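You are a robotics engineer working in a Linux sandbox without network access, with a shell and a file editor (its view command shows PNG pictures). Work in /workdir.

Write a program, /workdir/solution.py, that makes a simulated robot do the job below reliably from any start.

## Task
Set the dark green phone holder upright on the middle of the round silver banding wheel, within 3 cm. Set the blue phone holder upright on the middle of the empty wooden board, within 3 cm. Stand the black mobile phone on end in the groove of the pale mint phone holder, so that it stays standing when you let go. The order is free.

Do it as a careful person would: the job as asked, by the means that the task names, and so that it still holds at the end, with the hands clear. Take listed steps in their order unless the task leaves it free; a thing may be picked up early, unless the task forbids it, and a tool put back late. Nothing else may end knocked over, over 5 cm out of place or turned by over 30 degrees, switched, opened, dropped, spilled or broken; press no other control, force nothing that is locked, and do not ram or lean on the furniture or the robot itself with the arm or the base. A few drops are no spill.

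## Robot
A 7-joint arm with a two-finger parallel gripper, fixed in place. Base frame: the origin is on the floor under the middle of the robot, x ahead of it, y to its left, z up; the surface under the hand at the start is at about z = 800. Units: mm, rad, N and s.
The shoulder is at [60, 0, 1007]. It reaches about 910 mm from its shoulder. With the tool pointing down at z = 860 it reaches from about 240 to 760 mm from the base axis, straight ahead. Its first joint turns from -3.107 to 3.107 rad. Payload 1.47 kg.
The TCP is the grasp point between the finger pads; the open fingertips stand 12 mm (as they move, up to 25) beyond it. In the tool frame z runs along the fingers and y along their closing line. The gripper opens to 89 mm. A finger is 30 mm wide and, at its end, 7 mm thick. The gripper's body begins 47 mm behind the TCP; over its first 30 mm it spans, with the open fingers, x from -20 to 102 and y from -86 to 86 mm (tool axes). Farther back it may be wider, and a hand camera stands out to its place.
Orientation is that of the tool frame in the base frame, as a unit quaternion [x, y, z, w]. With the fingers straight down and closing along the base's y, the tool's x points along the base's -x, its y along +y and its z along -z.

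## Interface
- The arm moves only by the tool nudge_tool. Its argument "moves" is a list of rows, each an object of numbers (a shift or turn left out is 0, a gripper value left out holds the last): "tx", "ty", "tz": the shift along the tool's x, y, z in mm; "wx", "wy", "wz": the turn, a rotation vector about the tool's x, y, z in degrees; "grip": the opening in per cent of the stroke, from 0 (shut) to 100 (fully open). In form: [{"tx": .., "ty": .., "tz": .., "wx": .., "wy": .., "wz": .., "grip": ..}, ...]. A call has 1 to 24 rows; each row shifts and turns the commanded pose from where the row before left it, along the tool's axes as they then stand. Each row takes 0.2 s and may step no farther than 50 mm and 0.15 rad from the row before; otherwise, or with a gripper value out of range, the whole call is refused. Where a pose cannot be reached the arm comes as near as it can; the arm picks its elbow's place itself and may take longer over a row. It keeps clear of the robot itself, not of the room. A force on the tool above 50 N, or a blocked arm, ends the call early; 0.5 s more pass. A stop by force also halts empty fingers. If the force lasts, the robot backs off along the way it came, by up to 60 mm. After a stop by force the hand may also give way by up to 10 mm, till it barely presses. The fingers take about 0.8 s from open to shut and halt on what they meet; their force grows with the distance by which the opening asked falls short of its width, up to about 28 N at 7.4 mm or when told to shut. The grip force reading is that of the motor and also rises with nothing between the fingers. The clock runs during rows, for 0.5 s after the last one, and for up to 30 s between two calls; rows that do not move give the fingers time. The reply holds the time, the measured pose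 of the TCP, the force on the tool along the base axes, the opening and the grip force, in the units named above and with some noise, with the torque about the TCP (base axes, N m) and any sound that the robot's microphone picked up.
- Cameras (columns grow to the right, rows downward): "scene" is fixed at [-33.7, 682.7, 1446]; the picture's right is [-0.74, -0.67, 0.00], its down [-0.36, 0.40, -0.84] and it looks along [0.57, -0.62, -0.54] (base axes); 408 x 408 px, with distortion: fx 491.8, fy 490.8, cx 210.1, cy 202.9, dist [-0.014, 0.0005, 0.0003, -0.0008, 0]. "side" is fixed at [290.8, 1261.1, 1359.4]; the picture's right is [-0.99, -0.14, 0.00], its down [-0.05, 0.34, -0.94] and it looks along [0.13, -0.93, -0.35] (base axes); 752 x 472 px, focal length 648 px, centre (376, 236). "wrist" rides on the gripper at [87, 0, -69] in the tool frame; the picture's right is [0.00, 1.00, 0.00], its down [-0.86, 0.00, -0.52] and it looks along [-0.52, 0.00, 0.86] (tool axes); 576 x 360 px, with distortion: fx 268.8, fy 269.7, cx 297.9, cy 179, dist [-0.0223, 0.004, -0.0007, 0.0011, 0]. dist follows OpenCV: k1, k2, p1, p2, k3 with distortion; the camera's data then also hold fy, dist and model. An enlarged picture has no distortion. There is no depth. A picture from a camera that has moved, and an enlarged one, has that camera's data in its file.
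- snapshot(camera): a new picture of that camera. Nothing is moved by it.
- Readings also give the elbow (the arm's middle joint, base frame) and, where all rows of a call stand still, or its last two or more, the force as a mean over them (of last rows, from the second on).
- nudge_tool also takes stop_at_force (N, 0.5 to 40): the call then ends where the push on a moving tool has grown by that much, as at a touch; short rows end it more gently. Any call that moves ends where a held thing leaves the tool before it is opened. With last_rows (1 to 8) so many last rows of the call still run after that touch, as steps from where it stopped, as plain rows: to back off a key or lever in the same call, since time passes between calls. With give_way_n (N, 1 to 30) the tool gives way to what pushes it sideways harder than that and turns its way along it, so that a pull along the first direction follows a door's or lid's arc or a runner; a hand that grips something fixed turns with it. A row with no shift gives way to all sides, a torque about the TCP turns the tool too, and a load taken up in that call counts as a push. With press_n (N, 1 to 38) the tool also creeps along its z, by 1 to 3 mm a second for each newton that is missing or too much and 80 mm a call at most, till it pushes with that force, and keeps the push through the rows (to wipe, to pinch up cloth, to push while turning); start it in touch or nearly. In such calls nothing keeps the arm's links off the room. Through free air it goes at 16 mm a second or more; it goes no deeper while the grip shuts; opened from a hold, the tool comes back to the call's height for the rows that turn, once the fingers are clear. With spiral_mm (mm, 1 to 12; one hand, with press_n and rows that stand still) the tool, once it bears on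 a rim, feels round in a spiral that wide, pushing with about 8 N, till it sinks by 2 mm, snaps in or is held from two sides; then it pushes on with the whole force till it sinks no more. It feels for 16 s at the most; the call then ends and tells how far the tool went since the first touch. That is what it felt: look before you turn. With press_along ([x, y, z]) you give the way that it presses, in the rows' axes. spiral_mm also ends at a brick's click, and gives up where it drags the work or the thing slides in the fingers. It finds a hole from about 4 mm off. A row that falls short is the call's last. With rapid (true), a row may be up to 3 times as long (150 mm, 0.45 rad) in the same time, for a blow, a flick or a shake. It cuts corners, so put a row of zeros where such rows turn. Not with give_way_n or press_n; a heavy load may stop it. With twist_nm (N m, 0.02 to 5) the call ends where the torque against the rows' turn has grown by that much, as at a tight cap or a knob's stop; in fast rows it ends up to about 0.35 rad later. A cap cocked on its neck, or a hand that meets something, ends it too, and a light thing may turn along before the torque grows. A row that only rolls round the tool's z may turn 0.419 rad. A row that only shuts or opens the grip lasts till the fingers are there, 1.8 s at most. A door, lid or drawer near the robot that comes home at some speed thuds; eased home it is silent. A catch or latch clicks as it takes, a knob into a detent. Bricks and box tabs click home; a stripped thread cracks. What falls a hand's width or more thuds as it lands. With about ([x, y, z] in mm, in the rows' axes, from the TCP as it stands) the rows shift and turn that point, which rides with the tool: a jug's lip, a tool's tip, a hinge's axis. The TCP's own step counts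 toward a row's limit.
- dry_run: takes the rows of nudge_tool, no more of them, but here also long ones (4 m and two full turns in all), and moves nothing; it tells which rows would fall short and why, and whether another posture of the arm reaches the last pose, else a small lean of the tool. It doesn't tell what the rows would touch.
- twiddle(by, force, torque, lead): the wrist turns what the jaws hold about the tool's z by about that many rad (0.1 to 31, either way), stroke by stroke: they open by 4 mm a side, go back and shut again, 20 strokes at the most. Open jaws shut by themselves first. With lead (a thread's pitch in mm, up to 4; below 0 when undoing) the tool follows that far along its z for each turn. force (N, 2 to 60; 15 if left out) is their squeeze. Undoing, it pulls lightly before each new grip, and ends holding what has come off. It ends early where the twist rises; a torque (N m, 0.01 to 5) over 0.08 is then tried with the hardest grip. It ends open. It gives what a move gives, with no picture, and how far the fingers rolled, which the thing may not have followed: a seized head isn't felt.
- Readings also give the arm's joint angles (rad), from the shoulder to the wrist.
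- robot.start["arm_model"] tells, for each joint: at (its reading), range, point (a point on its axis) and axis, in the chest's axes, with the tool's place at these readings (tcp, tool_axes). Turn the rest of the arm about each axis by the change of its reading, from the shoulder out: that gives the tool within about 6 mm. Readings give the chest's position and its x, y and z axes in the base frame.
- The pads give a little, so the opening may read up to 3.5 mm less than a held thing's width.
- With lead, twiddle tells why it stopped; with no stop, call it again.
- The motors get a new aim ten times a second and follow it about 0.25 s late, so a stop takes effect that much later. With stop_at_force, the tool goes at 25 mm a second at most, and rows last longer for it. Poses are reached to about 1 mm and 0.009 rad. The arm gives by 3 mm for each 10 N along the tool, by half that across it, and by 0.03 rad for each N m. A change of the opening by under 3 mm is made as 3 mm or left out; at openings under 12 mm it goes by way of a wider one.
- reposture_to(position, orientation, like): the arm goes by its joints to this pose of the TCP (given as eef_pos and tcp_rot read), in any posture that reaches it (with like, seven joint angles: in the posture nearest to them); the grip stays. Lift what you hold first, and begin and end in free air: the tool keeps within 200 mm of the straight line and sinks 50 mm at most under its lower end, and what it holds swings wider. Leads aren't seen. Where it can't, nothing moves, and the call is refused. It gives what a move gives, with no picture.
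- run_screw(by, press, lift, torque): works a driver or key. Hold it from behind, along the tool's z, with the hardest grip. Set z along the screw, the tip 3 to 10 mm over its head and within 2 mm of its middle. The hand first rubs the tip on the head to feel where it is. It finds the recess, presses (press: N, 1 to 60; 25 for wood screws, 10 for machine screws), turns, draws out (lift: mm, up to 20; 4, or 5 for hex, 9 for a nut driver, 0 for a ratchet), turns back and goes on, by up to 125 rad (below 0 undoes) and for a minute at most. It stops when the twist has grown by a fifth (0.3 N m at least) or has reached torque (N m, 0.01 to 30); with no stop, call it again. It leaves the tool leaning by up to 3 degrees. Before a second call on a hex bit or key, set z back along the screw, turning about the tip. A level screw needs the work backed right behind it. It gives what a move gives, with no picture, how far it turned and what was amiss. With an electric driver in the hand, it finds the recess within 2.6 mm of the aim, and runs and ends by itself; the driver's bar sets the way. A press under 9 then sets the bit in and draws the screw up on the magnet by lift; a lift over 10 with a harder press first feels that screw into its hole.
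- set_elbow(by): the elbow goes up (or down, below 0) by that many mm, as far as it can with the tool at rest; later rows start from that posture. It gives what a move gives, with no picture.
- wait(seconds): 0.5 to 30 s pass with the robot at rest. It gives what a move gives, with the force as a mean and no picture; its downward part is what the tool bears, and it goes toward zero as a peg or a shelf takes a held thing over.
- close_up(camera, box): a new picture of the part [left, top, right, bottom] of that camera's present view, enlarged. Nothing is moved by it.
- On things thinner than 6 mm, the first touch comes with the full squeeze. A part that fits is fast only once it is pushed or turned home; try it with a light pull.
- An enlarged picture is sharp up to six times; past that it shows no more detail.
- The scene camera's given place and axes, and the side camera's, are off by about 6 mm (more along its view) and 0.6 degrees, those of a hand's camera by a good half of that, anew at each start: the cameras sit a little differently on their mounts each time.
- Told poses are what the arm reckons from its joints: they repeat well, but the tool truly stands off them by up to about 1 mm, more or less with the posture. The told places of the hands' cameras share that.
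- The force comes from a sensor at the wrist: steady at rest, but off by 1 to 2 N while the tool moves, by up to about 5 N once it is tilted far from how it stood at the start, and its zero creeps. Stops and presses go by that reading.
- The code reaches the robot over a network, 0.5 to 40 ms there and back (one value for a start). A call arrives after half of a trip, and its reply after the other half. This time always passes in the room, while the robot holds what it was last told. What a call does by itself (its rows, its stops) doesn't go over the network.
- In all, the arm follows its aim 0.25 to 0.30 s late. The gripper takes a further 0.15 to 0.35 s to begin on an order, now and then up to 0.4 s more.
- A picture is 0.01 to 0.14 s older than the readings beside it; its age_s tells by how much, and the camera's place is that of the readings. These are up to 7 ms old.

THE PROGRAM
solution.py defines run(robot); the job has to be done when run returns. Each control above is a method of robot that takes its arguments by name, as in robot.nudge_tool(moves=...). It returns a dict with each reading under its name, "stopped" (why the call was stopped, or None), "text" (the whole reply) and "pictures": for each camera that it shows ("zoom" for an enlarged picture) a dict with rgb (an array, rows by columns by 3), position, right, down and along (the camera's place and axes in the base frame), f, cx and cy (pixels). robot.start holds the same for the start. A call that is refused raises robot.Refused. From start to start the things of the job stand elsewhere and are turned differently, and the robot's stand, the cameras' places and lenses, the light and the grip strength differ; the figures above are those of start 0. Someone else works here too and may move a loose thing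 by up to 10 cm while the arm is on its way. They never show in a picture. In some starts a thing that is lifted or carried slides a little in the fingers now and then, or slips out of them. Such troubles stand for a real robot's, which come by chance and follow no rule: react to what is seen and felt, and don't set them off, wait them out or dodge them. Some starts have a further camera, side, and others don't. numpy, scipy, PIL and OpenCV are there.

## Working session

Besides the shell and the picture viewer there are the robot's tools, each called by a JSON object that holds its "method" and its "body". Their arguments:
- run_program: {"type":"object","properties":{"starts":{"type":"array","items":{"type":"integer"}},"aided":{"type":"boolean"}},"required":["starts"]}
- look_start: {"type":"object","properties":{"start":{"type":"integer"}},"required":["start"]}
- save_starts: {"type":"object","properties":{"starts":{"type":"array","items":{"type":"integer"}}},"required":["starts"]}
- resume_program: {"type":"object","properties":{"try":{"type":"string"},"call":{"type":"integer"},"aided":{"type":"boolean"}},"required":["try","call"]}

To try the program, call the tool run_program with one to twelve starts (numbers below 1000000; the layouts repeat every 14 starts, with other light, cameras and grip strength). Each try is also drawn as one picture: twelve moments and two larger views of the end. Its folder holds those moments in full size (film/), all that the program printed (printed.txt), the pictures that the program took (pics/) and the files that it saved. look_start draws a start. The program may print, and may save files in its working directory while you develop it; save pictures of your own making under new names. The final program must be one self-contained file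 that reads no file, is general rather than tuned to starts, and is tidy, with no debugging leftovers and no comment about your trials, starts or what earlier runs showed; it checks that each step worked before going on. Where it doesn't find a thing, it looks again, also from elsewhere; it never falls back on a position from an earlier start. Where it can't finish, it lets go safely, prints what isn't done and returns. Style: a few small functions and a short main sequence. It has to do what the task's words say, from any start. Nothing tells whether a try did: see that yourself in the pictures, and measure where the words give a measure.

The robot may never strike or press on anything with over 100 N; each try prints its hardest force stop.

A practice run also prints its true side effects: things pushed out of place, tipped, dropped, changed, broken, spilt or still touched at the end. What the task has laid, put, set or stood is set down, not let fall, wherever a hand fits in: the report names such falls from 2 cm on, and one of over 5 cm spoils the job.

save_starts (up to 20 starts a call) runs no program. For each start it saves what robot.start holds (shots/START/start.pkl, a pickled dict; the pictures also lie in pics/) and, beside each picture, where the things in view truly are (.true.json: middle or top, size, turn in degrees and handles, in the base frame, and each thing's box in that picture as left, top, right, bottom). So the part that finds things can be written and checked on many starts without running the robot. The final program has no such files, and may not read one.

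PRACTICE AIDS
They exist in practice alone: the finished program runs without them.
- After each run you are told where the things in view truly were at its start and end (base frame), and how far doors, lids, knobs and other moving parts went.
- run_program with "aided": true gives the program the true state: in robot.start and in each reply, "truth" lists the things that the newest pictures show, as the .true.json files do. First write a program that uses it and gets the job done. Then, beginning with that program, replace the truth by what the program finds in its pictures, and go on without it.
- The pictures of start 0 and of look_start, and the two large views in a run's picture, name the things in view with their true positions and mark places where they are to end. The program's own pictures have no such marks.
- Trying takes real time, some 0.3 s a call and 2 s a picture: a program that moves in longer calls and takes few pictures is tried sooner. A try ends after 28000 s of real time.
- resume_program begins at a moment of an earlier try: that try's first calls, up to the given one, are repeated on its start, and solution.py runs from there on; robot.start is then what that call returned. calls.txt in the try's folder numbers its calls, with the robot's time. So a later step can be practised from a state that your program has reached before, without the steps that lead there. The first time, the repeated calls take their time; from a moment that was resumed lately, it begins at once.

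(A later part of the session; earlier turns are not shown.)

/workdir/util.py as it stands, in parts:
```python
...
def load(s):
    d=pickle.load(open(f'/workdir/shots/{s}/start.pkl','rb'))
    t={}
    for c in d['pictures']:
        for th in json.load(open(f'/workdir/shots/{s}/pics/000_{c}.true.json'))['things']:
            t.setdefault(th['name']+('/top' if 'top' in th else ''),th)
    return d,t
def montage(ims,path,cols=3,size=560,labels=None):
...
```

```bash
cd /workdir && cat dev/p1.py dev/p2.py
```

```text
"""Sets the dark green holder on the banding wheel and the blue one on the board,
and stands the phone in the mint holder.

Things are found by fitting their outlines to pictures of the hand camera. Grips
and paths are chosen by reach and by clearance. Units: mm, degrees (joints: rad), N.
Frames are 4 x 4 matrices; a thing's frame lies in the middle of its underside.
"""
from collections import namedtuple

import cv2
import numpy as np
from scipy.optimize import least_squares
from scipy.spatial import cKDTree
from scipy.spatial.transform import Rotation


class Setback(Exception):
    """A step did not go as planned."""


# ---------------------------------------------------------------- geometry

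def frame(x=0.0, y=0.0, z=0.0, yaw=0.0, pitch=0.0):
    """Frame(s) at x, y, z whose x axis heads towards yaw and is raised by pitch."""
    x, y, z, a, b = np.broadcast_arrays(x, y, z, np.radians(yaw), np.radians(pitch))
    ca, sa, cb, sb, nil = np.cos(a), np.sin(a), np.cos(b), np.sin(b), 0.0 * x
    rows = [[ca * cb, -sa, -ca * sb, x], [sa * cb, ca, -sa * sb, y],
            [sb, nil, cb, z], [nil, nil, nil, nil + 1]]
    return np.moveaxis(np.array(rows, float), (0, 1), (-2, -1))


def tool_frame(x, y, z, heading, tilt):
    """Tool pose with the camera towards heading and the fingers tilted that way."""
    return frame(x, y, z, heading, tilt) @ np.diag([1.0, -1.0, -1.0, 1.0])


def apply(pose, points):
    return np.asarray(points, float) @ np.swapaxes(pose[..., :3, :3], -1, -2) + pose[..., None, :3, 3]


def raised(pose, height):
    return frame(z=height) @ pose


def yaw_of(pose):
    return np.degrees(np.arctan2(pose[1, 0], pose[0, 0]))


def wrap(angle):
    return (angle + 180.0) % 360.0 - 180.0


def grid(*axes):
    return np.stack(np.meshgrid(*axes, indexing="ij"), -1).reshape(-1, len(axes)).astype(float)


def apart(a, b):
    """Distance and angle between two frames."""
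    step = np.linalg.inv(a) @ b
    return np.linalg.norm(step[:3, 3]), np.degrees(Rotation.from_matrix(step[:3, :3]).magnitude())


# ---------------------------------------------------------------- shapes

def slab(length, width, low, high, radius=0.0, x=0.0):
    """Corners of a plate with rounded corners."""
    angle = np.radians(np.arange(5.0, 360.0, 10.0) if radius else [45, 135, 225, 315])
    way = np.c_[np.cos(angle), np.sin(angle)]
    rim = np.sign(way) * [length / 2 - radius, width / 2 - radius] + radius * way + [x, 0]
    return np.vstack([np.c_[rim, np.full(len(rim), z)] for z in (low, high)])


def roll(x, width, height, length):
    """Corners of a clay roll that lies along y."""
    angle = np.radians(np.arange(0.0, 360.0, 15.0))
    way = np.c_[np.cos(angle), np.sin(angle)]
    rim = np.sign(way) * np.abs(way) ** 0.85 * [width / 2, height / 2] + [x, height / 2]
    return np.vstack([np.insert(rim, 1, y, axis=1) for y in (-length / 2, length / 2)])


def holder(big, small, length):
    """Two rolls (x, width, height) on a floor, the big one towards -x."""
    floor = slab(small[0] - big[0], length - 1, 0, GROOVE_FLOOR, x=(big[0] + small[0]) / 2)
    return [roll(*big, length), roll(*small, length), floor]


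GROOVE_FLOOR = 6.0
GROOVE_X = 8.0
PHONE_LENGTH, PHONE_WIDTH, PHONE_THICKNESS = 154.0, 76.0, 11.0

# Convex parts of each thing. The phone's x axis points to its top end.
SHAPES = {
    "wheel": [slab(180, 180, 50, 60, radius=89.9)],
    "board": [slab(300, 220, 0, 12)],
    "phone": [slab(PHONE_LENGTH - 1, PHONE_WIDTH - 1, 2, PHONE_THICKNESS - 1, radius=11)],
    "lime": holder((-25.0, 38.0, 38.0), (31.0, 26.0, 28.0), 78.0),
    "mint": holder((-20.7, 42.0, 38.0), (28.2, 24.0, 27.0), 73.5),
    "blue": holder((-20.2, 35.0, 34.0), (26.0, 23.5, 27.5), 74.0),
    "green": holder((-25.5, 33.2, 33.0), (28.8, 27.0, 28.0), 73.0),
}


def top_of(name):
    return max(part[:, 2].max() for part in SHAPES[name])


def solid(name, pitch=3.0):
    """Points that fill a thing, from its top down to what it stands on."""
    filled = []
    for part in SHAPES[name]:
        low, high = part.min(0), part.max(0)
        counts = np.ceil((high - [low[0], low[1], 0]) / pitch).astype(int) + 1
        points = grid(*(np.linspace(a, b, n) for a, b, n in zip([low[0], low[1], 0], high, counts)))
        filled.append(points[np.hypot(*points[:, :2].T) <= np.hypot(*part[:, :2].T).max() + 0.1])
    return np.vstack(filled)


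def fingertip(opening):
    """How far the fingertips stand beyond the TCP; they swing forward as they shut."""
    return np.sqrt(55.0 ** 2 - (opening / 2 - 8.9) ** 2) - 30.0


def hand_points(opening):
    """Points on the outside of the hand, in the tool frame."""
    half, tip, across = opening / 2, fingertip(opening), np.linspace(-16, 16, 5)
    side = np.vstack([
        grid(across, [half, half + 7], [tip, tip - 14]),
        grid([-8, 8], [half + 14], [tip - 11, tip - 26]),
        grid([-9, 9], [half + 22], [tip - 42]), grid([-9, 9], [half + 42], [tip - 68]),
        grid([-22, 22], [0, 25, 50], [-47]), grid([-36, 36], [0, 50], [-110]),
        grid([-58], [0, 20], [-74, -112]), grid([80, 104], [14], [-52]), grid([110], [14], [-72])])
    return np.vstack([side, side * [1, -1, 1]])


# ---------------------------------------------------------------- the arm

OPEN = 88.8
SAFE_HEIGHT = 1000.0
HOME = tool_frame(480, 0, 1080, 0, 0)


class Kinematics:
    """The arm's model; every method works on many postures at once."""

    def __init__(self, start):
        model, chest = start["arm_model"], np.eye(4)
        chest[:3, :3], chest[:3, 3] = np.transpose(start["chest axes"]), start["chest position"]
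        self.zero, self.limits = np.array(model["at"]), np.array(model["range"]).T
        self.points, self.axes = apply(chest, model["point"]), np.array(model["axis"]) @ chest[:3, :3].T
        tool = np.eye(4)
        tool[:3, :3], tool[:3, 3] = np.transpose(model["tool_axes"]), model["tcp"]
        self.tool = chest @ tool

    def forward(self, joints):
        """Tool poses, and the points and axes of the joints."""
        moved, points, axes = np.tile(np.eye(4), (len(joints), 1, 1)), [], []
        for point, axis, angle in zip(self.points, self.axes, (joints - self.zero).T):
            points.append(moved[:, :3, :3] @ point + moved[:, :3, 3])
            axes.append(moved[:, :3, :3] @ axis)
            turn = np.tile(np.eye(4), (len(joints), 1, 1))
            turn[:, :3, :3] = Rotation.from_rotvec(np.outer(angle, axis)).as_matrix()
            turn[:, :3, 3] = point - turn[:, :3, :3] @ point
            moved = moved @ turn
        return moved @ self.tool, np.stack(points, 1), np.stack(axes, 1)

    def solve(self, poses, joints, rounds):
        """Postures near the given ones that reach the poses, and by how much they miss."""
        low, high = self.limits[0] + 0.12, self.limits[1] - 0.12
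        for _ in range(rounds + 1):
            tool, points, axes = self.forward(joints)
            turn = Rotation.from_matrix(poses[:, :3, :3] @ tool[:, :3, :3].transpose(0, 2, 1)).as_rotvec()
            error = np.c_[poses[:, :3, 3] - tool[:, :3, 3], 200 * turn]
            rates = np.concatenate([np.cross(axes, tool[:, None, :3, 3] - points), 200 * axes], 2)
            rates *= np.where((joints <= low) | (joints >= high), 0.1, 1.0)[..., None]
            normal = rates.transpose(0, 2, 1) @ rates + 100 * np.eye(6)
            step = (rates @ np.linalg.solve(normal, error[..., None]))[..., 0]
            step *= np.minimum(1, 0.4 / (np.abs(step).max(1, keepdims=True) + 1e-9))
            joints = np.clip(joints + step, low, high)
        return joints, np.linalg.norm(error, axis=1)

    def posture(self, poses):
        """Postures with the elbow up that reach the poses, and by how much they miss."""
        bearing = np.arctan2(poses[:, 1, 3], poses[:, 0, 3] - self.points[0, 0])
        heading = np.arctan2(poses[:, 0, 1], -poses[:, 1, 1])
        seeds = np.tile([0.0, 0.4, 0.0, 1.6, 0.0, 1.2, 0.0], (len(poses), 1))
        seeds[:, 0], seeds[:, 6] = bearing, np.radians(wrap(np.degrees(bearing - heading)))
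        return self.solve(poses, seeds, 40)

    def follow(self, paths, joints):
        """Postures along paths of poses, and the worst miss of each path."""
        postures, worst = [], np.zeros(len(paths))
        for poses in paths.transpose(1, 0, 2, 3):
            joints, miss = self.solve(poses, joints, 4)
            postures.append(joints)
            worst = np.maximum(worst, miss)
        return np.stack(postures, 1), worst


def rows_through(start, poses, step, turn=6.0):
    """Rows for nudge_tool that lead from start straight through the poses."""
    rows = []
    for pose in poses:
        shift = start[:3, :3].T @ (pose[:3, 3] - start[:3, 3])
        spin = Rotation.from_matrix(start[:3, :3].T @ pose[:3, :3]).as_rotvec(degrees=True)
        count = int(max(1, np.ceil(np.linalg.norm(shift) / step), np.ceil(np.linalg.norm(spin) / turn)))
        for done in range(count):
            along = Rotation.from_rotvec(-spin * done / count, degrees=True).apply(shift)
            rows.append(dict(zip(("tx", "ty", "tz", "wx", "wy", "wz"), (np.r_[along, spin] / count).tolist())))
        start = pose
    return rows


def drawn_in(pose, most):
    """A pose that is far out, brought nearer to the base."""
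    reach = np.hypot(*pose[:2, 3])
    return frame(*-pose[:2, 3] / reach * most * np.clip((reach - 620) / 120, 0, 1)) @ pose


def above(pose):
    """The pose at a height that clears everything."""
    rise = SAFE_HEIGHT - pose[2, 3]
    return drawn_in(raised(pose, rise), rise / 2) if rise > 0 else pose


class Arm:
    """Moves the robot and keeps its latest readings."""

    def __init__(self, robot):
        self.robot, self.model = robot, Kinematics(robot.start)
        self.read(robot.start)

    def read(self, reply):
        self.pose = np.eye(4)
        self.pose[:3, :3] = Rotation.from_quat(reply["tcp_rot"]).as_matrix()
        self.pose[:3, 3] = reply["eef_pos"]
        self.joints, self.force = np.array(reply["joint angles"]), np.array(reply["contact_force"])
        self.opening, self.squeeze = reply["grip_width"], reply["finger_force"]
        return reply["stopped"]

    def run_rows(self, rows, **options):
        """Returns why the rows were stopped, or None."""
        for first in range(0, len(rows), 24):
            stopped = self.read(self.robot.nudge_tool(moves=rows[first:first + 24], **options))
            if stopped:
                return stopped
        return None

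    def move(self, *poses, step=35.0, **options):
        stopped = self.run_rows(rows_through(self.pose, poses, step), **options)
        if stopped:
            raise Setback(f"a move was stopped: {stopped}")
        if apart(self.pose, poses[-1])[0] > 12:
            raise Setback("a move fell short")

    def settle(self, pose):
        """Removes the small error that a longer move leaves."""
        for _ in range(3):
            distance, angle = apart(self.pose, pose)
            if distance < 0.5 and angle < 0.4:
                break
            self.move(pose)

    def feel_down(self, depth, force=3.0):
        """Creeps down by depth at most; tells whether something was touched."""
        start = self.pose[2, 3]
        stopped = self.run_rows(rows_through(self.pose, [raised(self.pose, -depth)], 1.0), stop_at_force=force)
        return bool(stopped) or start - self.pose[2, 3] < depth - 2

    def grip(self, opening):
        self.read(self.robot.nudge_tool(moves=[{"grip": float(min(100, 100 * opening / OPEN))}]))

    def swing(self, pose, like):
        self.read(self.robot.reposture_to(position=pose[:3, 3].tolist(), like=like.tolist(),
                                          orientation=Rotation.from_matrix(pose[:3, :3]).as_quat().tolist()))

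    def travel(self, pose, like=None):
        """Takes the empty hand to a pose, high over the things on the table."""
        if self.pose[2, 3] < SAFE_HEIGHT - 5:
            self.run_rows(rows_through(self.pose, [above(self.pose)], 35.0))
        high = above(pose)
        like = self.model.posture(high[None])[0][0] if like is None else like
        try:
            self.swing(high, like)
        except self.robot.Refused:
            self.swing(HOME, self.model.posture(HOME[None])[0][0])
            self.swing(high, like)
        self.move(pose)
```

```bash
cd /workdir && cat dev/p4.py dev/p5.py dev/aidedworld.py dev/harness.py; ls runs dev
```

```text
# ---------------------------------------------------------------- planning

HOVER = 90.0
INSERT_LEAN, REST_LEAN = 4.0, 13.0

# tool: the tool's pose in the thing's frame; opening: before the fingers shut; width: after
Grip = namedtuple("Grip", "tool opening width cost")
# pivot: the frame in the thing that is to end at place (x, y, z, yaw, pitch), coming down by drop
Goal = namedtuple("Goal", "pivot place turn drop cost")
Plan = namedtuple("Plan", "grip goal posture lift")


def low_grip(x, heading, tilt, gap, opening, width, cost):
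    """A grip centred on x whose lowest fingertip corner ends gap above the table."""
    lean = np.radians(tilt)
    back = 8 * np.sin(lean) * np.array([np.cos(np.radians(heading)), np.sin(np.radians(heading))])
    height = gap + fingertip(width) * np.cos(lean) + 16 * abs(np.sin(lean))
    return Grip(tool_frame(x - back[0], -back[1], height, heading, tilt), opening, width, cost)


def holder_grips(name):
    """By the ends of the rolls, across both rolls, or across the big roll."""
    big, small, _ = SHAPES[name]
    length, span, girth = np.ptp(big[:, 1]), small[:, 0].max() - big[:, 0].min(), np.ptp(big[:, 0])
    middle = big[:, 0].mean()
    kinds = [(middle + 10, 0, 4, OPEN, length, 0), (middle + 10, 0, 14, OPEN, length, 6),
             (middle, 90, 9, girth + 10, girth, 10)]
    if span < OPEN - 10:
        kinds.append((0, 90, 4, OPEN, span, 2))
    return [low_grip(x, heading + flip, tilt, gap, opening, width, cost + abs(tilt) / 4)
            for x, heading, gap, opening, width, cost in kinds
            for flip in (0, 180) for tilt in (0, 12, 24, 34, 42, 48, 54, 60)]


def phone_grips():
    """By the long sides, below the buttons, tilted so that the hand stays up when the phone stands."""
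    return [low_grip(x, heading, tilt, 1.0, OPEN, PHONE_WIDTH, abs(tilt) / 3)
            for heading, tilt, x in ((0, -15, -16), (0, -20, -16), (0, -25, -16), (180, 45, -4), (180, 52, -4),
                                     (180, -15, -9), (180, -22, -9), (0, 45, -7), (0, 52, -7))]


def holder_goals(name, base, world):
    """The middle of the base's top, at any turn."""
    x, y, z = world.poses[base][:3, 3] + [0, 0, top_of(base)]
    yaw = yaw_of(world.poses[name])
    return [Goal(np.eye(4), (x, y, z, yaw + turn, 0), turn, 28, abs(turn) / 60) for turn in range(-180, 181, 30)]


def phone_goals(world):
    """One end in the groove and the screen towards the small roll; rather the top end up."""
    x, y, z = apply(world.poses["mint"], [[GROOVE_X, 0, GROOVE_FLOOR]])[0]
    goals = []
    for flip, cost in ((0, 0), (180, 30)):
        foot = frame(yaw=flip) @ frame(-PHONE_LENGTH / 2, 0, PHONE_THICKNESS / 2)
        yaw = yaw_of(world.poses["phone"] @ foot)
        turn = wrap(yaw_of(world.poses["mint"]) + 180 - yaw)
        goals += [Goal(foot, (x, y, z, yaw + way, 90 - INSERT_LEAN), way, 60, cost + abs(way) / 60)
                  for way in (turn, turn - np.copysign(360, turn))]
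    return goals


def goal_pose(goal, up=0.0, pitch=None):
    """The thing's pose at its goal, or higher and at another pitch."""
    x, y, z, yaw, final = goal.place
    return frame(x, y, z + up, yaw, final if pitch is None else pitch) @ np.linalg.inv(goal.pivot)


def carry_path(pose, goal, lift):
    """Poses of the thing: 2 up, 20 across, 6 tipping it up and 3 down."""
    up = max(goal.drop, pose[2, 3] + lift - goal.place[2])
    level = goal_pose(goal, up, 0.0)
    first, last = [*pose[:2, 3], pose[2, 3] + lift, 0], [*level[:3, 3], goal.turn]
    x, y, z, turn = np.linspace(first, last, 21)[1:].T
    return np.concatenate([raised(pose, np.array([lift / 2, lift])), frame(x, y, z, yaw_of(pose) + turn),
                           goal_pose(goal, up, np.linspace(0, goal.place[4], 7)[1:]),
                           goal_pose(goal, np.linspace(up, 0, 4)[1:])])


def clearance(points, obstacles, most=20.0):
    """Least distance of each set of points from the obstacles, as far as it matters."""
    distance, near = np.full(points.shape[:-1], most), points[..., 2] < obstacles.maxes[2] + most
    distance[near] = np.minimum(obstacles.query(points[near], distance_upper_bound=most)[0], most)
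    return distance.min(-1)


def arm_clearance(model, postures, obstacles, table):
    """Clearance of the forearm and the wrist."""
    tool, points, _ = model.forward(postures.reshape(-1, 7))
    chain = [points[:, 3], points[:, 4], apply(tool, [[0, 0, -247]])[:, 0], apply(tool, [[0, 0, -140]])[:, 0]]
    centres = np.concatenate([np.linspace(a, b, count, axis=1) for a, b, count in zip(chain, chain[1:], (8, 2, 4))], 1)
    free = np.minimum(clearance(centres, obstacles, 80.0), centres[..., 2].min(-1) - table) - 48
    return free.reshape(postures.shape[:-1])


def crowding(free, least, plenty):
    """Cost of a clearance: nothing from plenty on, and no go under least."""
    return np.where(free < least, np.inf, 25 * np.clip((plenty - free) / (plenty - least), 0, 1) ** 2)


def strain(model, postures, miss):
    """Cost of postures that are nearly stretched out or near a joint's limit."""
    points = model.forward(postures.reshape(-1, 7))[1]
    reach = np.linalg.norm(points[:, 4] - points[:, 1], axis=1).reshape(len(postures), -1).max(1)
    longest = np.linalg.norm(np.diff(model.points[[1, 3, 4]], axis=0), axis=1).sum()
    room = np.minimum(postures - model.limits[0], model.limits[1] - postures).min((1, 2))
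    return np.where(miss > 3, np.inf, crowding(longest - reach, 0.5, 15) + crowding(room, 0.1, 0.5))


def hover(tool):
    """Where the hand waits and looks before it goes down to a grip."""
    return drawn_in(raised(tool, HOVER), 25)


def usable_grips(model, world, name, grips):
    """The best grips that can be reached from above: cost, grip, posture over it and at it."""
    tools = [world.poses[name] @ grip.tool for grip in grips]
    paths = np.array([[hover(tool)] + [raised(tool, height) for height in (top_of(name) + 8, 10, 0)] for tool in tools])
    postures, miss = model.follow(paths, model.posture(paths[:, 0])[0])
    others, own = world.obstacles(but=[name]), world.obstacles(only=[name])
    hands = apply(paths, np.array([hand_points(grip.opening) for grip in grips])[:, None])
    costs = (strain(model, postures, miss) + [grip.cost for grip in grips]
             + crowding(clearance(hands, others).min(1), 2, 12) + crowding(clearance(hands, own).min(1), 2, 5)
             + crowding(hands[:, -1, :, 2].min(1) - world.table, 0, 1)
             + crowding(arm_clearance(model, postures, others, world.table).min(1), 5, 30))
    return [(costs[i], grips[i], postures[i, 0], postures[i, -1]) for i in np.argsort(costs)[:6] if np.isfinite(costs[i])]


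def make_plan(model, world, name, grips, goals):
    """The cheapest way to grip the thing and carry it, as low as is safe, to one of the goals."""
    pose, plans, costs, starts = world.poses[name], [], [], []
    for cost, grip, over, at in usable_grips(model, world, name, grips):
        for goal in goals:
            for lift in (28, 60, 90, 130):
                plans.append(Plan(grip, goal, over, lift))
                costs.append(cost + goal.cost + lift / 8)
                starts.append(at)
    if not plans:
        raise Setback("there is no room or reach for a grip")
    things = np.array([carry_path(pose, plan.goal, plan.lift) for plan in plans])
    paths = things @ np.array([plan.grip.tool for plan in plans])[:, None]
    postures, miss = model.follow(paths, np.array(starts))
    others = world.obstacles(but=[name])
    hands = apply(paths, np.array([hand_points(plan.grip.opening) for plan in plans])[:, None])
    free = np.minimum(clearance(hands, others), hands[..., 2].min(-1) - world.table)
    costs = (costs + strain(model, postures, miss) + crowding(free[:, 2:].min(1), 3, 20)
             + crowding(clearance(apply(things[:, 2:28], solid(name, 30.0)), others).min(1), 8, 18)
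             + crowding(arm_clearance(model, postures, others, world.table).min(1), 5, 30))
    if not np.isfinite(costs.min()):
        raise Setback("there is no free path to its place")
    return plans[np.argmin(costs)]


# ---------------------------------------------------------------- the job

def pick(arm, world, name, grips, goals):
    """Looks at the thing from close by, grips it and returns the plan for it."""
    for _ in range(4):
        expected = world.poses[name]
        plan = make_plan(arm.model, world, name, grips, goals(world))
        arm.travel(hover(expected @ plan.grip.tool), plan.posture)
        world.look(name)
        distance, angle = apart(expected, world.poses[name])
        if distance < 8 and angle < 8:
            break
    else:
        raise Setback("it is never where it was last seen")
    tool = world.poses[name] @ plan.grip.tool
    arm.grip(plan.grip.opening)
    arm.move(raised(tool, top_of(name) + 8))
    arm.settle(raised(tool, top_of(name) + 8))
    arm.move(tool, step=5.0, stop_at_force=6.0)
    arm.settle(tool)
    arm.grip(0)
    if abs(arm.opening - plan.grip.width) > 5:
        raise Setback(f"the fingers shut to {arm.opening:.0f} mm")
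    return plan


def move_holder(arm, world, name, base):
    plan = pick(arm, world, name, holder_grips(name), lambda world: holder_goals(name, base, world))
    path = carry_path(world.poses[name], plan.goal, plan.lift) @ plan.grip.tool
    arm.move(path[1], step=10.0)
    world.look(name)
    arm.move(*path[2:22])
    world.look(name)
    arm.move(raised(path[-1], 14), step=5.0, stop_at_force=5.0)
    print('touch', arm.feel_down(20), round(arm.pose[2, 3] - path[-1][2, 3],1))
    arm.grip(plan.grip.opening)
    arm.move(hover(arm.pose), step=15.0)
    world.look(name)


def stand_phone(arm, world):
    x, y = world.poses["mint"][:2, 3]
    arm.travel(tool_frame(x, y - 39, 935, 90, 31)); world.look("mint")
    plan = pick(arm, world, "phone", phone_grips(), phone_goals)
    path = carry_path(world.poses["phone"], plan.goal, plan.lift) @ plan.grip.tool
    arm.move(path[1], step=10.0)
    world.look("phone")
    arm.move(*path[2:22])
    world.look("phone")
    arm.move(*path[22:28])
    arm.settle(path[27])
    world.look("phone")
    arm.move(raised(path[-1], 14), step=3.0, stop_at_force=4.0)
    print('touch', arm.feel_down(20), round(arm.pose[2, 3] - path[-1][2, 3],1))
    arm.move(raised(arm.pose, 2))
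    hinge = world.poses["mint"] @ frame(GROOVE_X, 0, GROOVE_FLOOR + 10)
    arm.move(*(hinge @ frame(pitch=np.linspace(0, 16, 9)[1:]) @ np.linalg.inv(hinge) @ arm.pose), step=3.0)
    print('lean', arm.force)
    z = arm.pose[2, 3]
    if arm.force[2] < 0: print('touch', arm.feel_down(6), round(arm.pose[2, 3] - z,1), arm.force)
    world.look("phone")
    arm.grip(OPEN)
    world.look("phone")
    arm.move(arm.pose @ frame(z=-60), step=10.0)
    world.look("phone")


def run(robot):
    arm = Arm(robot)
    world = World(arm)
    world.survey()
    for step, args in ((move_holder, ("green", "wheel")), (move_holder, ("blue", "board")), (stand_phone, ())):
        for _ in range(3):
            try:
                step(arm, world, *args)
                break
            except Setback as setback:
                print("SETBACK", setback)
                world.look("phone")
                arm.grip(OPEN)
                world.survey()
    world.survey()

NAMES={'green':'dark green phone holder','blue':'blue phone holder','phone':'mobile phone','board':'ware board','wheel':'banding wheel base','mint':'mint phone holder','lime':'lime green phone holder'}
class World:
    def __init__(s,arm):
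        s.arm=arm; s.table=800.; s.poses={}; s.raw={}; s.update(arm.robot.start)
    def update(s,rep):
        T={t['name']:t for t in rep['truth'] if 'centre' in t}
        for k,n in NAMES.items():
            if n in T:
                c=T[n]['centre']; new=frame(c[0],c[1],T[n]['foot_top_z'][0],T[n]['yaw']+(90 if k=='phone' else 0)); s.raw[k]=T[n]
                if k in s.poses and apart(new,s.poses[k])[0]>3 and s.arm.opening>85: print('  moved',k,np.round(s.poses[k][:3,3]),c,T[n]['yaw'])
                if s.arm.opening>85 or k not in s.poses: s.poses[k]=new
    def obstacles(s,but=(),only=None):
        return cKDTree(np.vstack([apply(p,solid(k)) for k,p in s.poses.items() if k not in but and (only is None or k in only)]),balanced_tree=False)
    def survey(s):
        for x,y,h,t in ((400,-100,0,10),(560,-250,90,25),(600,0,90,31),(600,230,90,31),(560,400,90,31),(620,150,0,42)):
            s.arm.travel(tool_frame(x,y,1120,h,t)); s.update(s.arm.robot.snapshot(camera='wrist'))
    def look(s,name):
        s.update(s.arm.robot.snapshot(camera='wrist')); t=s.raw[name]


import pickle as _pickle, traceback as _tb
class _Spy:
    def __init__(s,robot): s._r=robot; s.start=robot.start; s.Refused=robot.Refused; s.log=[]; s.calls=[]; s.last=robot.start; s.n=0
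    def __getattr__(s,name):
        f=getattr(s._r,name)
        def call(**kw):
            s.n+=1
            try: rep=f(**kw)
            except s._r.Refused as e:
                print('  refused',name,e); raise
            if 'eef_pos' in rep: s.last=rep
            if rep.get('stopped') and 'stop_at_force' not in kw: print('  stopped',s.n,rep['stopped'])
            s.calls.append(dict(n=s.n,name=name,kw=kw,rep={k:v for k,v in rep.items() if k!='pictures'}))
            if name in('snapshot','close_up'):
                s.log.append(dict(n=s.n,kw=kw,pic=list(rep['pictures'].values())[0],truth=rep.get('truth'),read={k:s.last[k] for k in('eef_pos','tcp_rot','grip_width','clock')}))
            return rep
        return call
_run=run
def run(robot):
    spy=_Spy(robot)
    try: _run(spy)
    finally: _pickle.dump(dict(start=robot.start,log=spy.log,calls=spy.calls),open('log.pkl','wb'))
dev:
aidedworld.py
ba.py
col.py
e1.py
e2.py
explib.py
fing.py
harness.py
p1.py
p2.py
p4.py
p5.py
plantest.py
shape.py
trace.py

runs:
002_start0
003_start0
004_start0
005_start1
005_start10
005_start11
005_start12
005_start2
005_start3
005_start4
005_start5
005_start6
005_start7
005_start8
005_start9
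```

```bash
cd /workdir && cat util.py dev/trace.py dev/fing.py dev/explib.py; nproc; free -g; python3 -c "
import pickle
d=pickle.load(open('runs/005_start4/log.pkl','rb'))
print(d['start'].keys(), d['start']['pictures'].keys())
for l in d['log'][:12]: print(l['n'],l['kw'],l['read']['eef_pos'],l['pic'].keys())
for t in d['log'][0]['truth']: print(t)
"
```

```text
import pickle, json, numpy as np, cv2
def load(s):
    d=pickle.load(open(f'/workdir/shots/{s}/start.pkl','rb'))
    t={}
    for c in d['pictures']:
        for th in json.load(open(f'/workdir/shots/{s}/pics/000_{c}.true.json'))['things']:
            t.setdefault(th['name']+('/top' if 'top' in th else ''),th)
    return d,t
def montage(ims,path,cols=3,size=560,labels=None):
    out=[]
    for i,im in enumerate(ims):
        s=size/max(im.shape[:2]); im=cv2.resize(im,None,fx=s,fy=s,interpolation=cv2.INTER_AREA if s<1 else cv2.INTER_CUBIC)
        if im.ndim==2: im=np.dstack([im]*3)
        im=np.ascontiguousarray(im[:,:,::-1])
        if labels: cv2.putText(im,str(labels[i]),(5,18),0,0.6,(0,255,255),2)
        out.append(im)
    H=max(o.shape[0] for o in out); W=max(o.shape[1] for o in out)
    out=[np.pad(o,((0,H-o.shape[0]),(0,W-o.shape[1]),(0,0))) for o in out]
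    while len(out)%cols: out.append(np.zeros_like(out[0]))
    cv2.imwrite(path,np.vstack([np.hstack(out[i:i+cols]) for i in range(0,len(out),cols)]))
import sys,pickle,numpy as np
from scipy.spatial.transform import Rotation as Rot
np.set_printoptions(suppress=True,precision=1,linewidth=190)
N={'green':'dark green phone holder','blue':'blue phone holder','phone':'mobile phone','board':'ware board','mint':'mint phone holder'}
C=pickle.load(open(f'runs/{sys.argv[1]}/log.pkl','rb'))['calls']; a,b=int(sys.argv[3]),int(sys.argv[4])
for c in C:
    r=c['rep']
    if not a<=c['n']<=b or 'eef_pos' not in r or c['name']=='snapshot': continue
    R=Rot.from_quat(r['tcp_rot']).as_matrix(); o=''
    for k in sys.argv[2].split(','):
        t=[t for t in r.get('truth',[]) if t['name']==N[k] and 'centre' in t]
        if t: t=t[0]; o+=f" {np.array(t['centre']).astype(int)} y{t['yaw']:.0f} t{t['tilt']} rel{R.T@(np.array(t['centre'])-r['eef_pos'])}"
    print(c['n'],r['clock'],c['name'][:4],len(c['kw'].get('moves',[])),np.array(r['eef_pos']).round().astype(int),'w',r['grip_width'],r['finger_force'],'Fz',r['contact_force'][2],o,(r['stopped'] or '')[11:36])
import sys; sys.path.insert(0,'/workdir')
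from util import *
from scipy.spatial.transform import Rotation as Rot
np.set_printoptions(suppress=True,precision=2,linewidth=150)
L=pickle.load(open('runs/003_start0/log.pkl','rb')); D={l['tag']:l for l in L}
x=np.array([1.89,4.86,1.54,-3.42,-5.41,1.06])
s=0.5168;c=np.sqrt(1-s*s)
C=np.array([[0,1,0],[-c,0,-s],[-s,0,c]]).T; c0=np.array([86.7,0,-69.1])
Ct=C@Rot.from_rotvec(x[3:]/1000).as_matrix(); ct=c0+C@x[:3]; print(ct)
for tag,sg in (('f_left',-1),('f_right',1)):
    p=D[tag]['pic']; g=cv2.resize(p['rgb'][:,:,0],None,fx=4,fy=4,interpolation=cv2.INTER_CUBIC)
    m=(cv2.GaussianBlur(g,(0,0),2)<62).astype(np.uint8)
    cs=max(cv2.findContours(m,cv2.RETR_EXTERNAL,cv2.CHAIN_APPROX_NONE)[0],key=cv2.contourArea)
    ap=(cv2.approxPolyDP(cs,3,True)[:,0]+0.5)/4-0.5
    d=np.c_[(ap[:,0]-p['cx'])/p['f'],(ap[:,1]-p['cy'])/p['f'],np.ones(len(ap))]@Ct.T
    for uv,r in zip(ap,d):
        if uv[1]<270: print(tag,uv,*[ct+r*(sg*y-ct[1])/r[1] for y in (44.4,51.4)])
import pickle, time
import numpy as np, cv2
from scipy.spatial.transform import Rotation as Rot
def rotv(v): return Rot.from_rotvec(v).as_matrix()
def tool_R(heading, tilt=0.0):
    """heading: azimuth of tool x (deg); tilt: fingers lean towards heading"""
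    h,t=np.radians([heading,tilt])
    d=np.array([np.cos(h),np.sin(h),0]); up=np.array([0,0,1.])
    x=np.cos(t)*d+np.sin(t)*up; z=np.sin(t)*d-np.cos(t)*up
    return np.c_[x,np.cross(z,x),z]
class Arm:
    def __init__(s,robot):
        s.r=robot; s.take(robot.start); s.n=0; s.log=[]
    def take(s,rep):
        s.last=rep
        if 'eef_pos' in rep:
            s.p=np.array(rep['eef_pos'],float); s.R=Rot.from_quat(rep['tcp_rot']).as_matrix(); s.q=np.array(rep['joint angles'])
        return rep
    def show(s,tag=''):
        r=s.last
        print(tag,r['clock'],r['eef_pos'],np.round(s.R[:,2],3),'F',r['contact_force'],'T',r['ft_torque'],'w',r['grip_width'],r['finger_force'],r['joint angles'],r['stopped'],list(r.get('pictures',{})))
    def rows(s,p,R,step=40,turn=0.12):
        dp=np.array(p)-s.p; w=Rot.from_matrix(s.R.T@R).as_rotvec()
        n=int(max(1,np.ceil(np.linalg.norm(dp)/step),np.ceil(np.linalg.norm(w)/turn)))
        out=[];Rk=s.R
        for k in range(n):
            t=Rk.T@dp/n; a=np.degrees(w/n)
            out.append(dict(tx=t[0],ty=t[1],tz=t[2],wx=a[0],wy=a[1],wz=a[2])); Rk=Rk@rotv(w/n)
        return [{k:float(v) for k,v in r.items()} for r in out]
    def go(s,p,R=None,step=40,turn=0.12,**kw):
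        rows=s.rows(p,s.R if R is None else R,step,turn)
        for i in range(0,len(rows),24):
            rep=s.take(s.r.nudge_tool(moves=rows[i:i+24],**kw))
            if rep['stopped']: break
        return rep
    def grip(s,g):
        return s.take(s.r.nudge_tool(moves=[{'grip':g}]))
    def repost(s,p,R,like=None):
        kw={} if like is None else {'like':[float(v) for v in like]}
        return s.take(s.r.reposture_to(position=[float(v) for v in p],orientation=Rot.from_matrix(R).as_quat().tolist(),**kw))
    def keep(s,pic,tag):
        s.log.append(dict(tag=tag,pic=pic,p=s.p,R=s.R,w=s.last['grip_width']))
        return pic
    def snap(s,cam='wrist',tag=''):
        return s.keep(s.r.snapshot(camera=cam)['pictures'][cam],tag)
    def zoom(s,box,cam='wrist',tag=''):
        return s.keep(s.r.close_up(camera=cam,box=[int(v) for v in box])['pictures']['zoom'],tag)
    def zoom_at(s,P,half,cam='wrist',tag=''):
        pic=s.snap(cam,tag+'_full'); d=np.array(P)-pic['position']
        z=d@pic['along']; u=pic['cx']+pic['f']*(d@pic['right'])/z; v=pic['cy']+pic['f']*(d@pic['down'])/z
        h=half*pic['f']/z; H,W=pic['rgb'].shape[:2]
        return s.zoom([max(0,u-h),max(0,v-h),min(W,u+h),min(H,v+h)],cam,tag)
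    def save(s): pickle.dump(s.log,open('log.pkl','wb'))
def aim(P,heading,tilt,dist):
    R=tool_R(heading,tilt); along=R@np.array([-0.52,0,0.86]); 
    return np.array(P)-along*dist-R@np.array([87,0,-69.]),R
2
               total        used        free      shared  buff/cache   available
Mem:               3           0           3           0           0           3
Swap:              0           0           0
dict_keys(['stopped', 'text', 'clock', 'eef_pos', 'tcp_rot', 'contact_force', 'ft_torque', 'grip_width', 'finger_force', 'joint angles', 'elbow', 'chest position', 'chest axes', 'truth', 'pictures', 'arm_model']) dict_keys(['scene', 'wrist', 'side'])
3 {'camera': 'wrist'} [400.1, -100.2, 1120.0] dict_keys(['position', 'right', 'down', 'along', 'f', 'cx', 'cy', 'fy', 'dist', 'model', 'age_s', 'rgb'])
6 {'camera': 'wrist'} [559.9, -249.6, 1120.0] dict_keys(['position', 'right', 'down', 'along', 'f', 'cx', 'cy', 'fy', 'dist', 'model', 'age_s', 'rgb'])
9 {'camera': 'wrist'} [600.1, -0.8, 1119.5] dict_keys(['position', 'right', 'down', 'along', 'f', 'cx', 'cy', 'fy', 'dist', 'model', 'age_s', 'rgb'])
12 {'camera': 'wrist'} [599.8, 229.8, 1120.1] dict_keys(['position', 'right', 'down', 'along', 'f', 'cx', 'cy', 'fy', 'dist', 'model', 'age_s', 'rgb'])
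15 {'camera': 'wrist'} [559.5, 401.6, 1120.2] dict_keys(['position', 'right', 'down', 'along', 'f', 'cx', 'cy', 'fy', 'dist', 'model', 'age_s', 'rgb'])
18 {'camera': 'wrist'} [619.4, 150.6, 1120.4] dict_keys(['position', 'right', 'down', 'along', 'f', 'cx', 'cy', 'fy', 'dist', 'model', 'age_s', 'rgb'])
21 {'camera': 'wrist'} [787.0, 161.5, 925.0] dict_keys(['position', 'right', 'down', 'along', 'f', 'cx', 'cy', 'fy', 'dist', 'model', 'age_s', 'rgb'])
32 {'camera': 'wrist'} [812.0, 165.8, 836.0] dict_keys(['position', 'right', 'down', 'along', 'f', 'cx', 'cy', 'fy', 'dist', 'model', 'age_s', 'rgb'])
37 {'camera': 'wrist'} [400.1, -99.6, 1119.3] dict_keys(['position', 'right', 'down', 'along', 'f', 'cx', 'cy', 'fy', 'dist', 'model', 'age_s', 'rgb'])
40 {'camera': 'wrist'} [559.9, -250.4, 1120.0] dict_keys(['position', 'right', 'down', 'along', 'f', 'cx', 'cy', 'fy', 'dist', 'model', 'age_s', 'rgb'])
43 {'camera': 'wrist'} [599.7, -0.5, 1120.1] dict_keys(['position', 'right', 'down', 'along', 'f', 'cx', 'cy', 'fy', 'dist', 'model', 'age_s', 'rgb'])
46 {'camera': 'wrist'} [600.0, 228.9, 1120.2] dict_keys(['position', 'right', 'down', 'along', 'f', 'cx', 'cy', 'fy', 'dist', 'model', 'age_s', 'rgb'])
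{'name': 'dark green phone holder', 'centre': [803.0, 158.0, 817.0], 'size': [85.0, 74.0, 34.0], 'yaw': -138.0, 'tilt': 0, 'foot_top_z': [800.0, 834.0]}
{'name': 'banding wheel top', 'top': [640.0, -220.0, 860.0], 'size': [120.0, 120.0], 'yaw': -90.0}
{'name': 'blue phone holder', 'centre': [709.0, 37.0, 818.0], 'size': [76.0, 75.0, 36.0], 'yaw': -118.0, 'tilt': 0, 'foot_top_z': [800.0, 836.0]}
{'name': 'ware board', 'top': [352.0, -94.0, 812.0], 'size': [284.0, 204.0], 'yaw': -99.0}
{'name': 'mobile phone', 'centre': [581.0, 351.0, 805.0], 'size': [77.0, 154.0, 11.0], 'yaw': 143.0, 'tilt': 0, 'foot_top_z': [800.0, 811.0]}
{'name': 'mint phone holder groove', 'top': [430.0, 300.0, 806.0], 'size': [16.0, 90.0], 'yaw': -90.0}
{'name': 'ware board', 'centre': [352.0, -94.0, 806.0], 'size': [300.0, 220.0, 12.0], 'yaw': -99.0, 'tilt': 0, 'foot_top_z': [800.0, 812.0]}
{'name': 'needle tool', 'centre': [561.0, -29.0, 805.0], 'size': [149.0, 11.0, 11.0], 'yaw': -138.0, 'tilt': 0, 'foot_top_z': [800.0, 811.0]}
{'name': 'banding wheel', 'centre': [640.0, -220.0, 854.0], 'handles': [[550.0, -220.0, 855.0]], 'moves': 'turns', 'axis': [0.0, 0.0, 1.0], 'pivot': [640.0, -220.0, 800.0], 'now': 0.0, 'shut_open': [0.0, 360.0]}
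{'name': 'banding wheel base', 'centre': [640.0, -220.0, 820.0], 'size': [140.0, 140.0, 40.0], 'yaw': -90.0, 'tilt': 0, 'foot_top_z': [800.0, 840.0]}
{'name': 'bisque phone holder', 'centre': [500.0, -399.0, 818.0], 'size': [76.0, 75.0, 36.0], 'yaw': -10.0, 'tilt': 0, 'foot_top_z': [800.0, 836.0]}
```

View /workdir/start0/pics/000_scene.png

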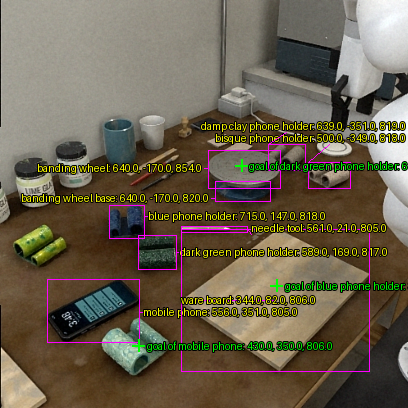

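```bash
cd /workdir && cat > dev/show.py <<'E'
import sys,pickle; sys.path.insert(0,'/workdir')
from util import *
d=pickle.load(open(f'runs/{sys.argv[1]}/log.pkl','rb'))
L=d['log']; idx=[int(a) for a in sys.argv[2:]]
montage([L[i]['pic']['rgb'] for i in idx],'/tmp/m.png',cols=3,size=576,labels=[f"{i}:{L[i]['n']}" for i in idx])
print(len(L))
E
python3 dev/show.py 005_start7 0 1 2 3 4 5 6 7 8 9 10 11
```

```text
28
```

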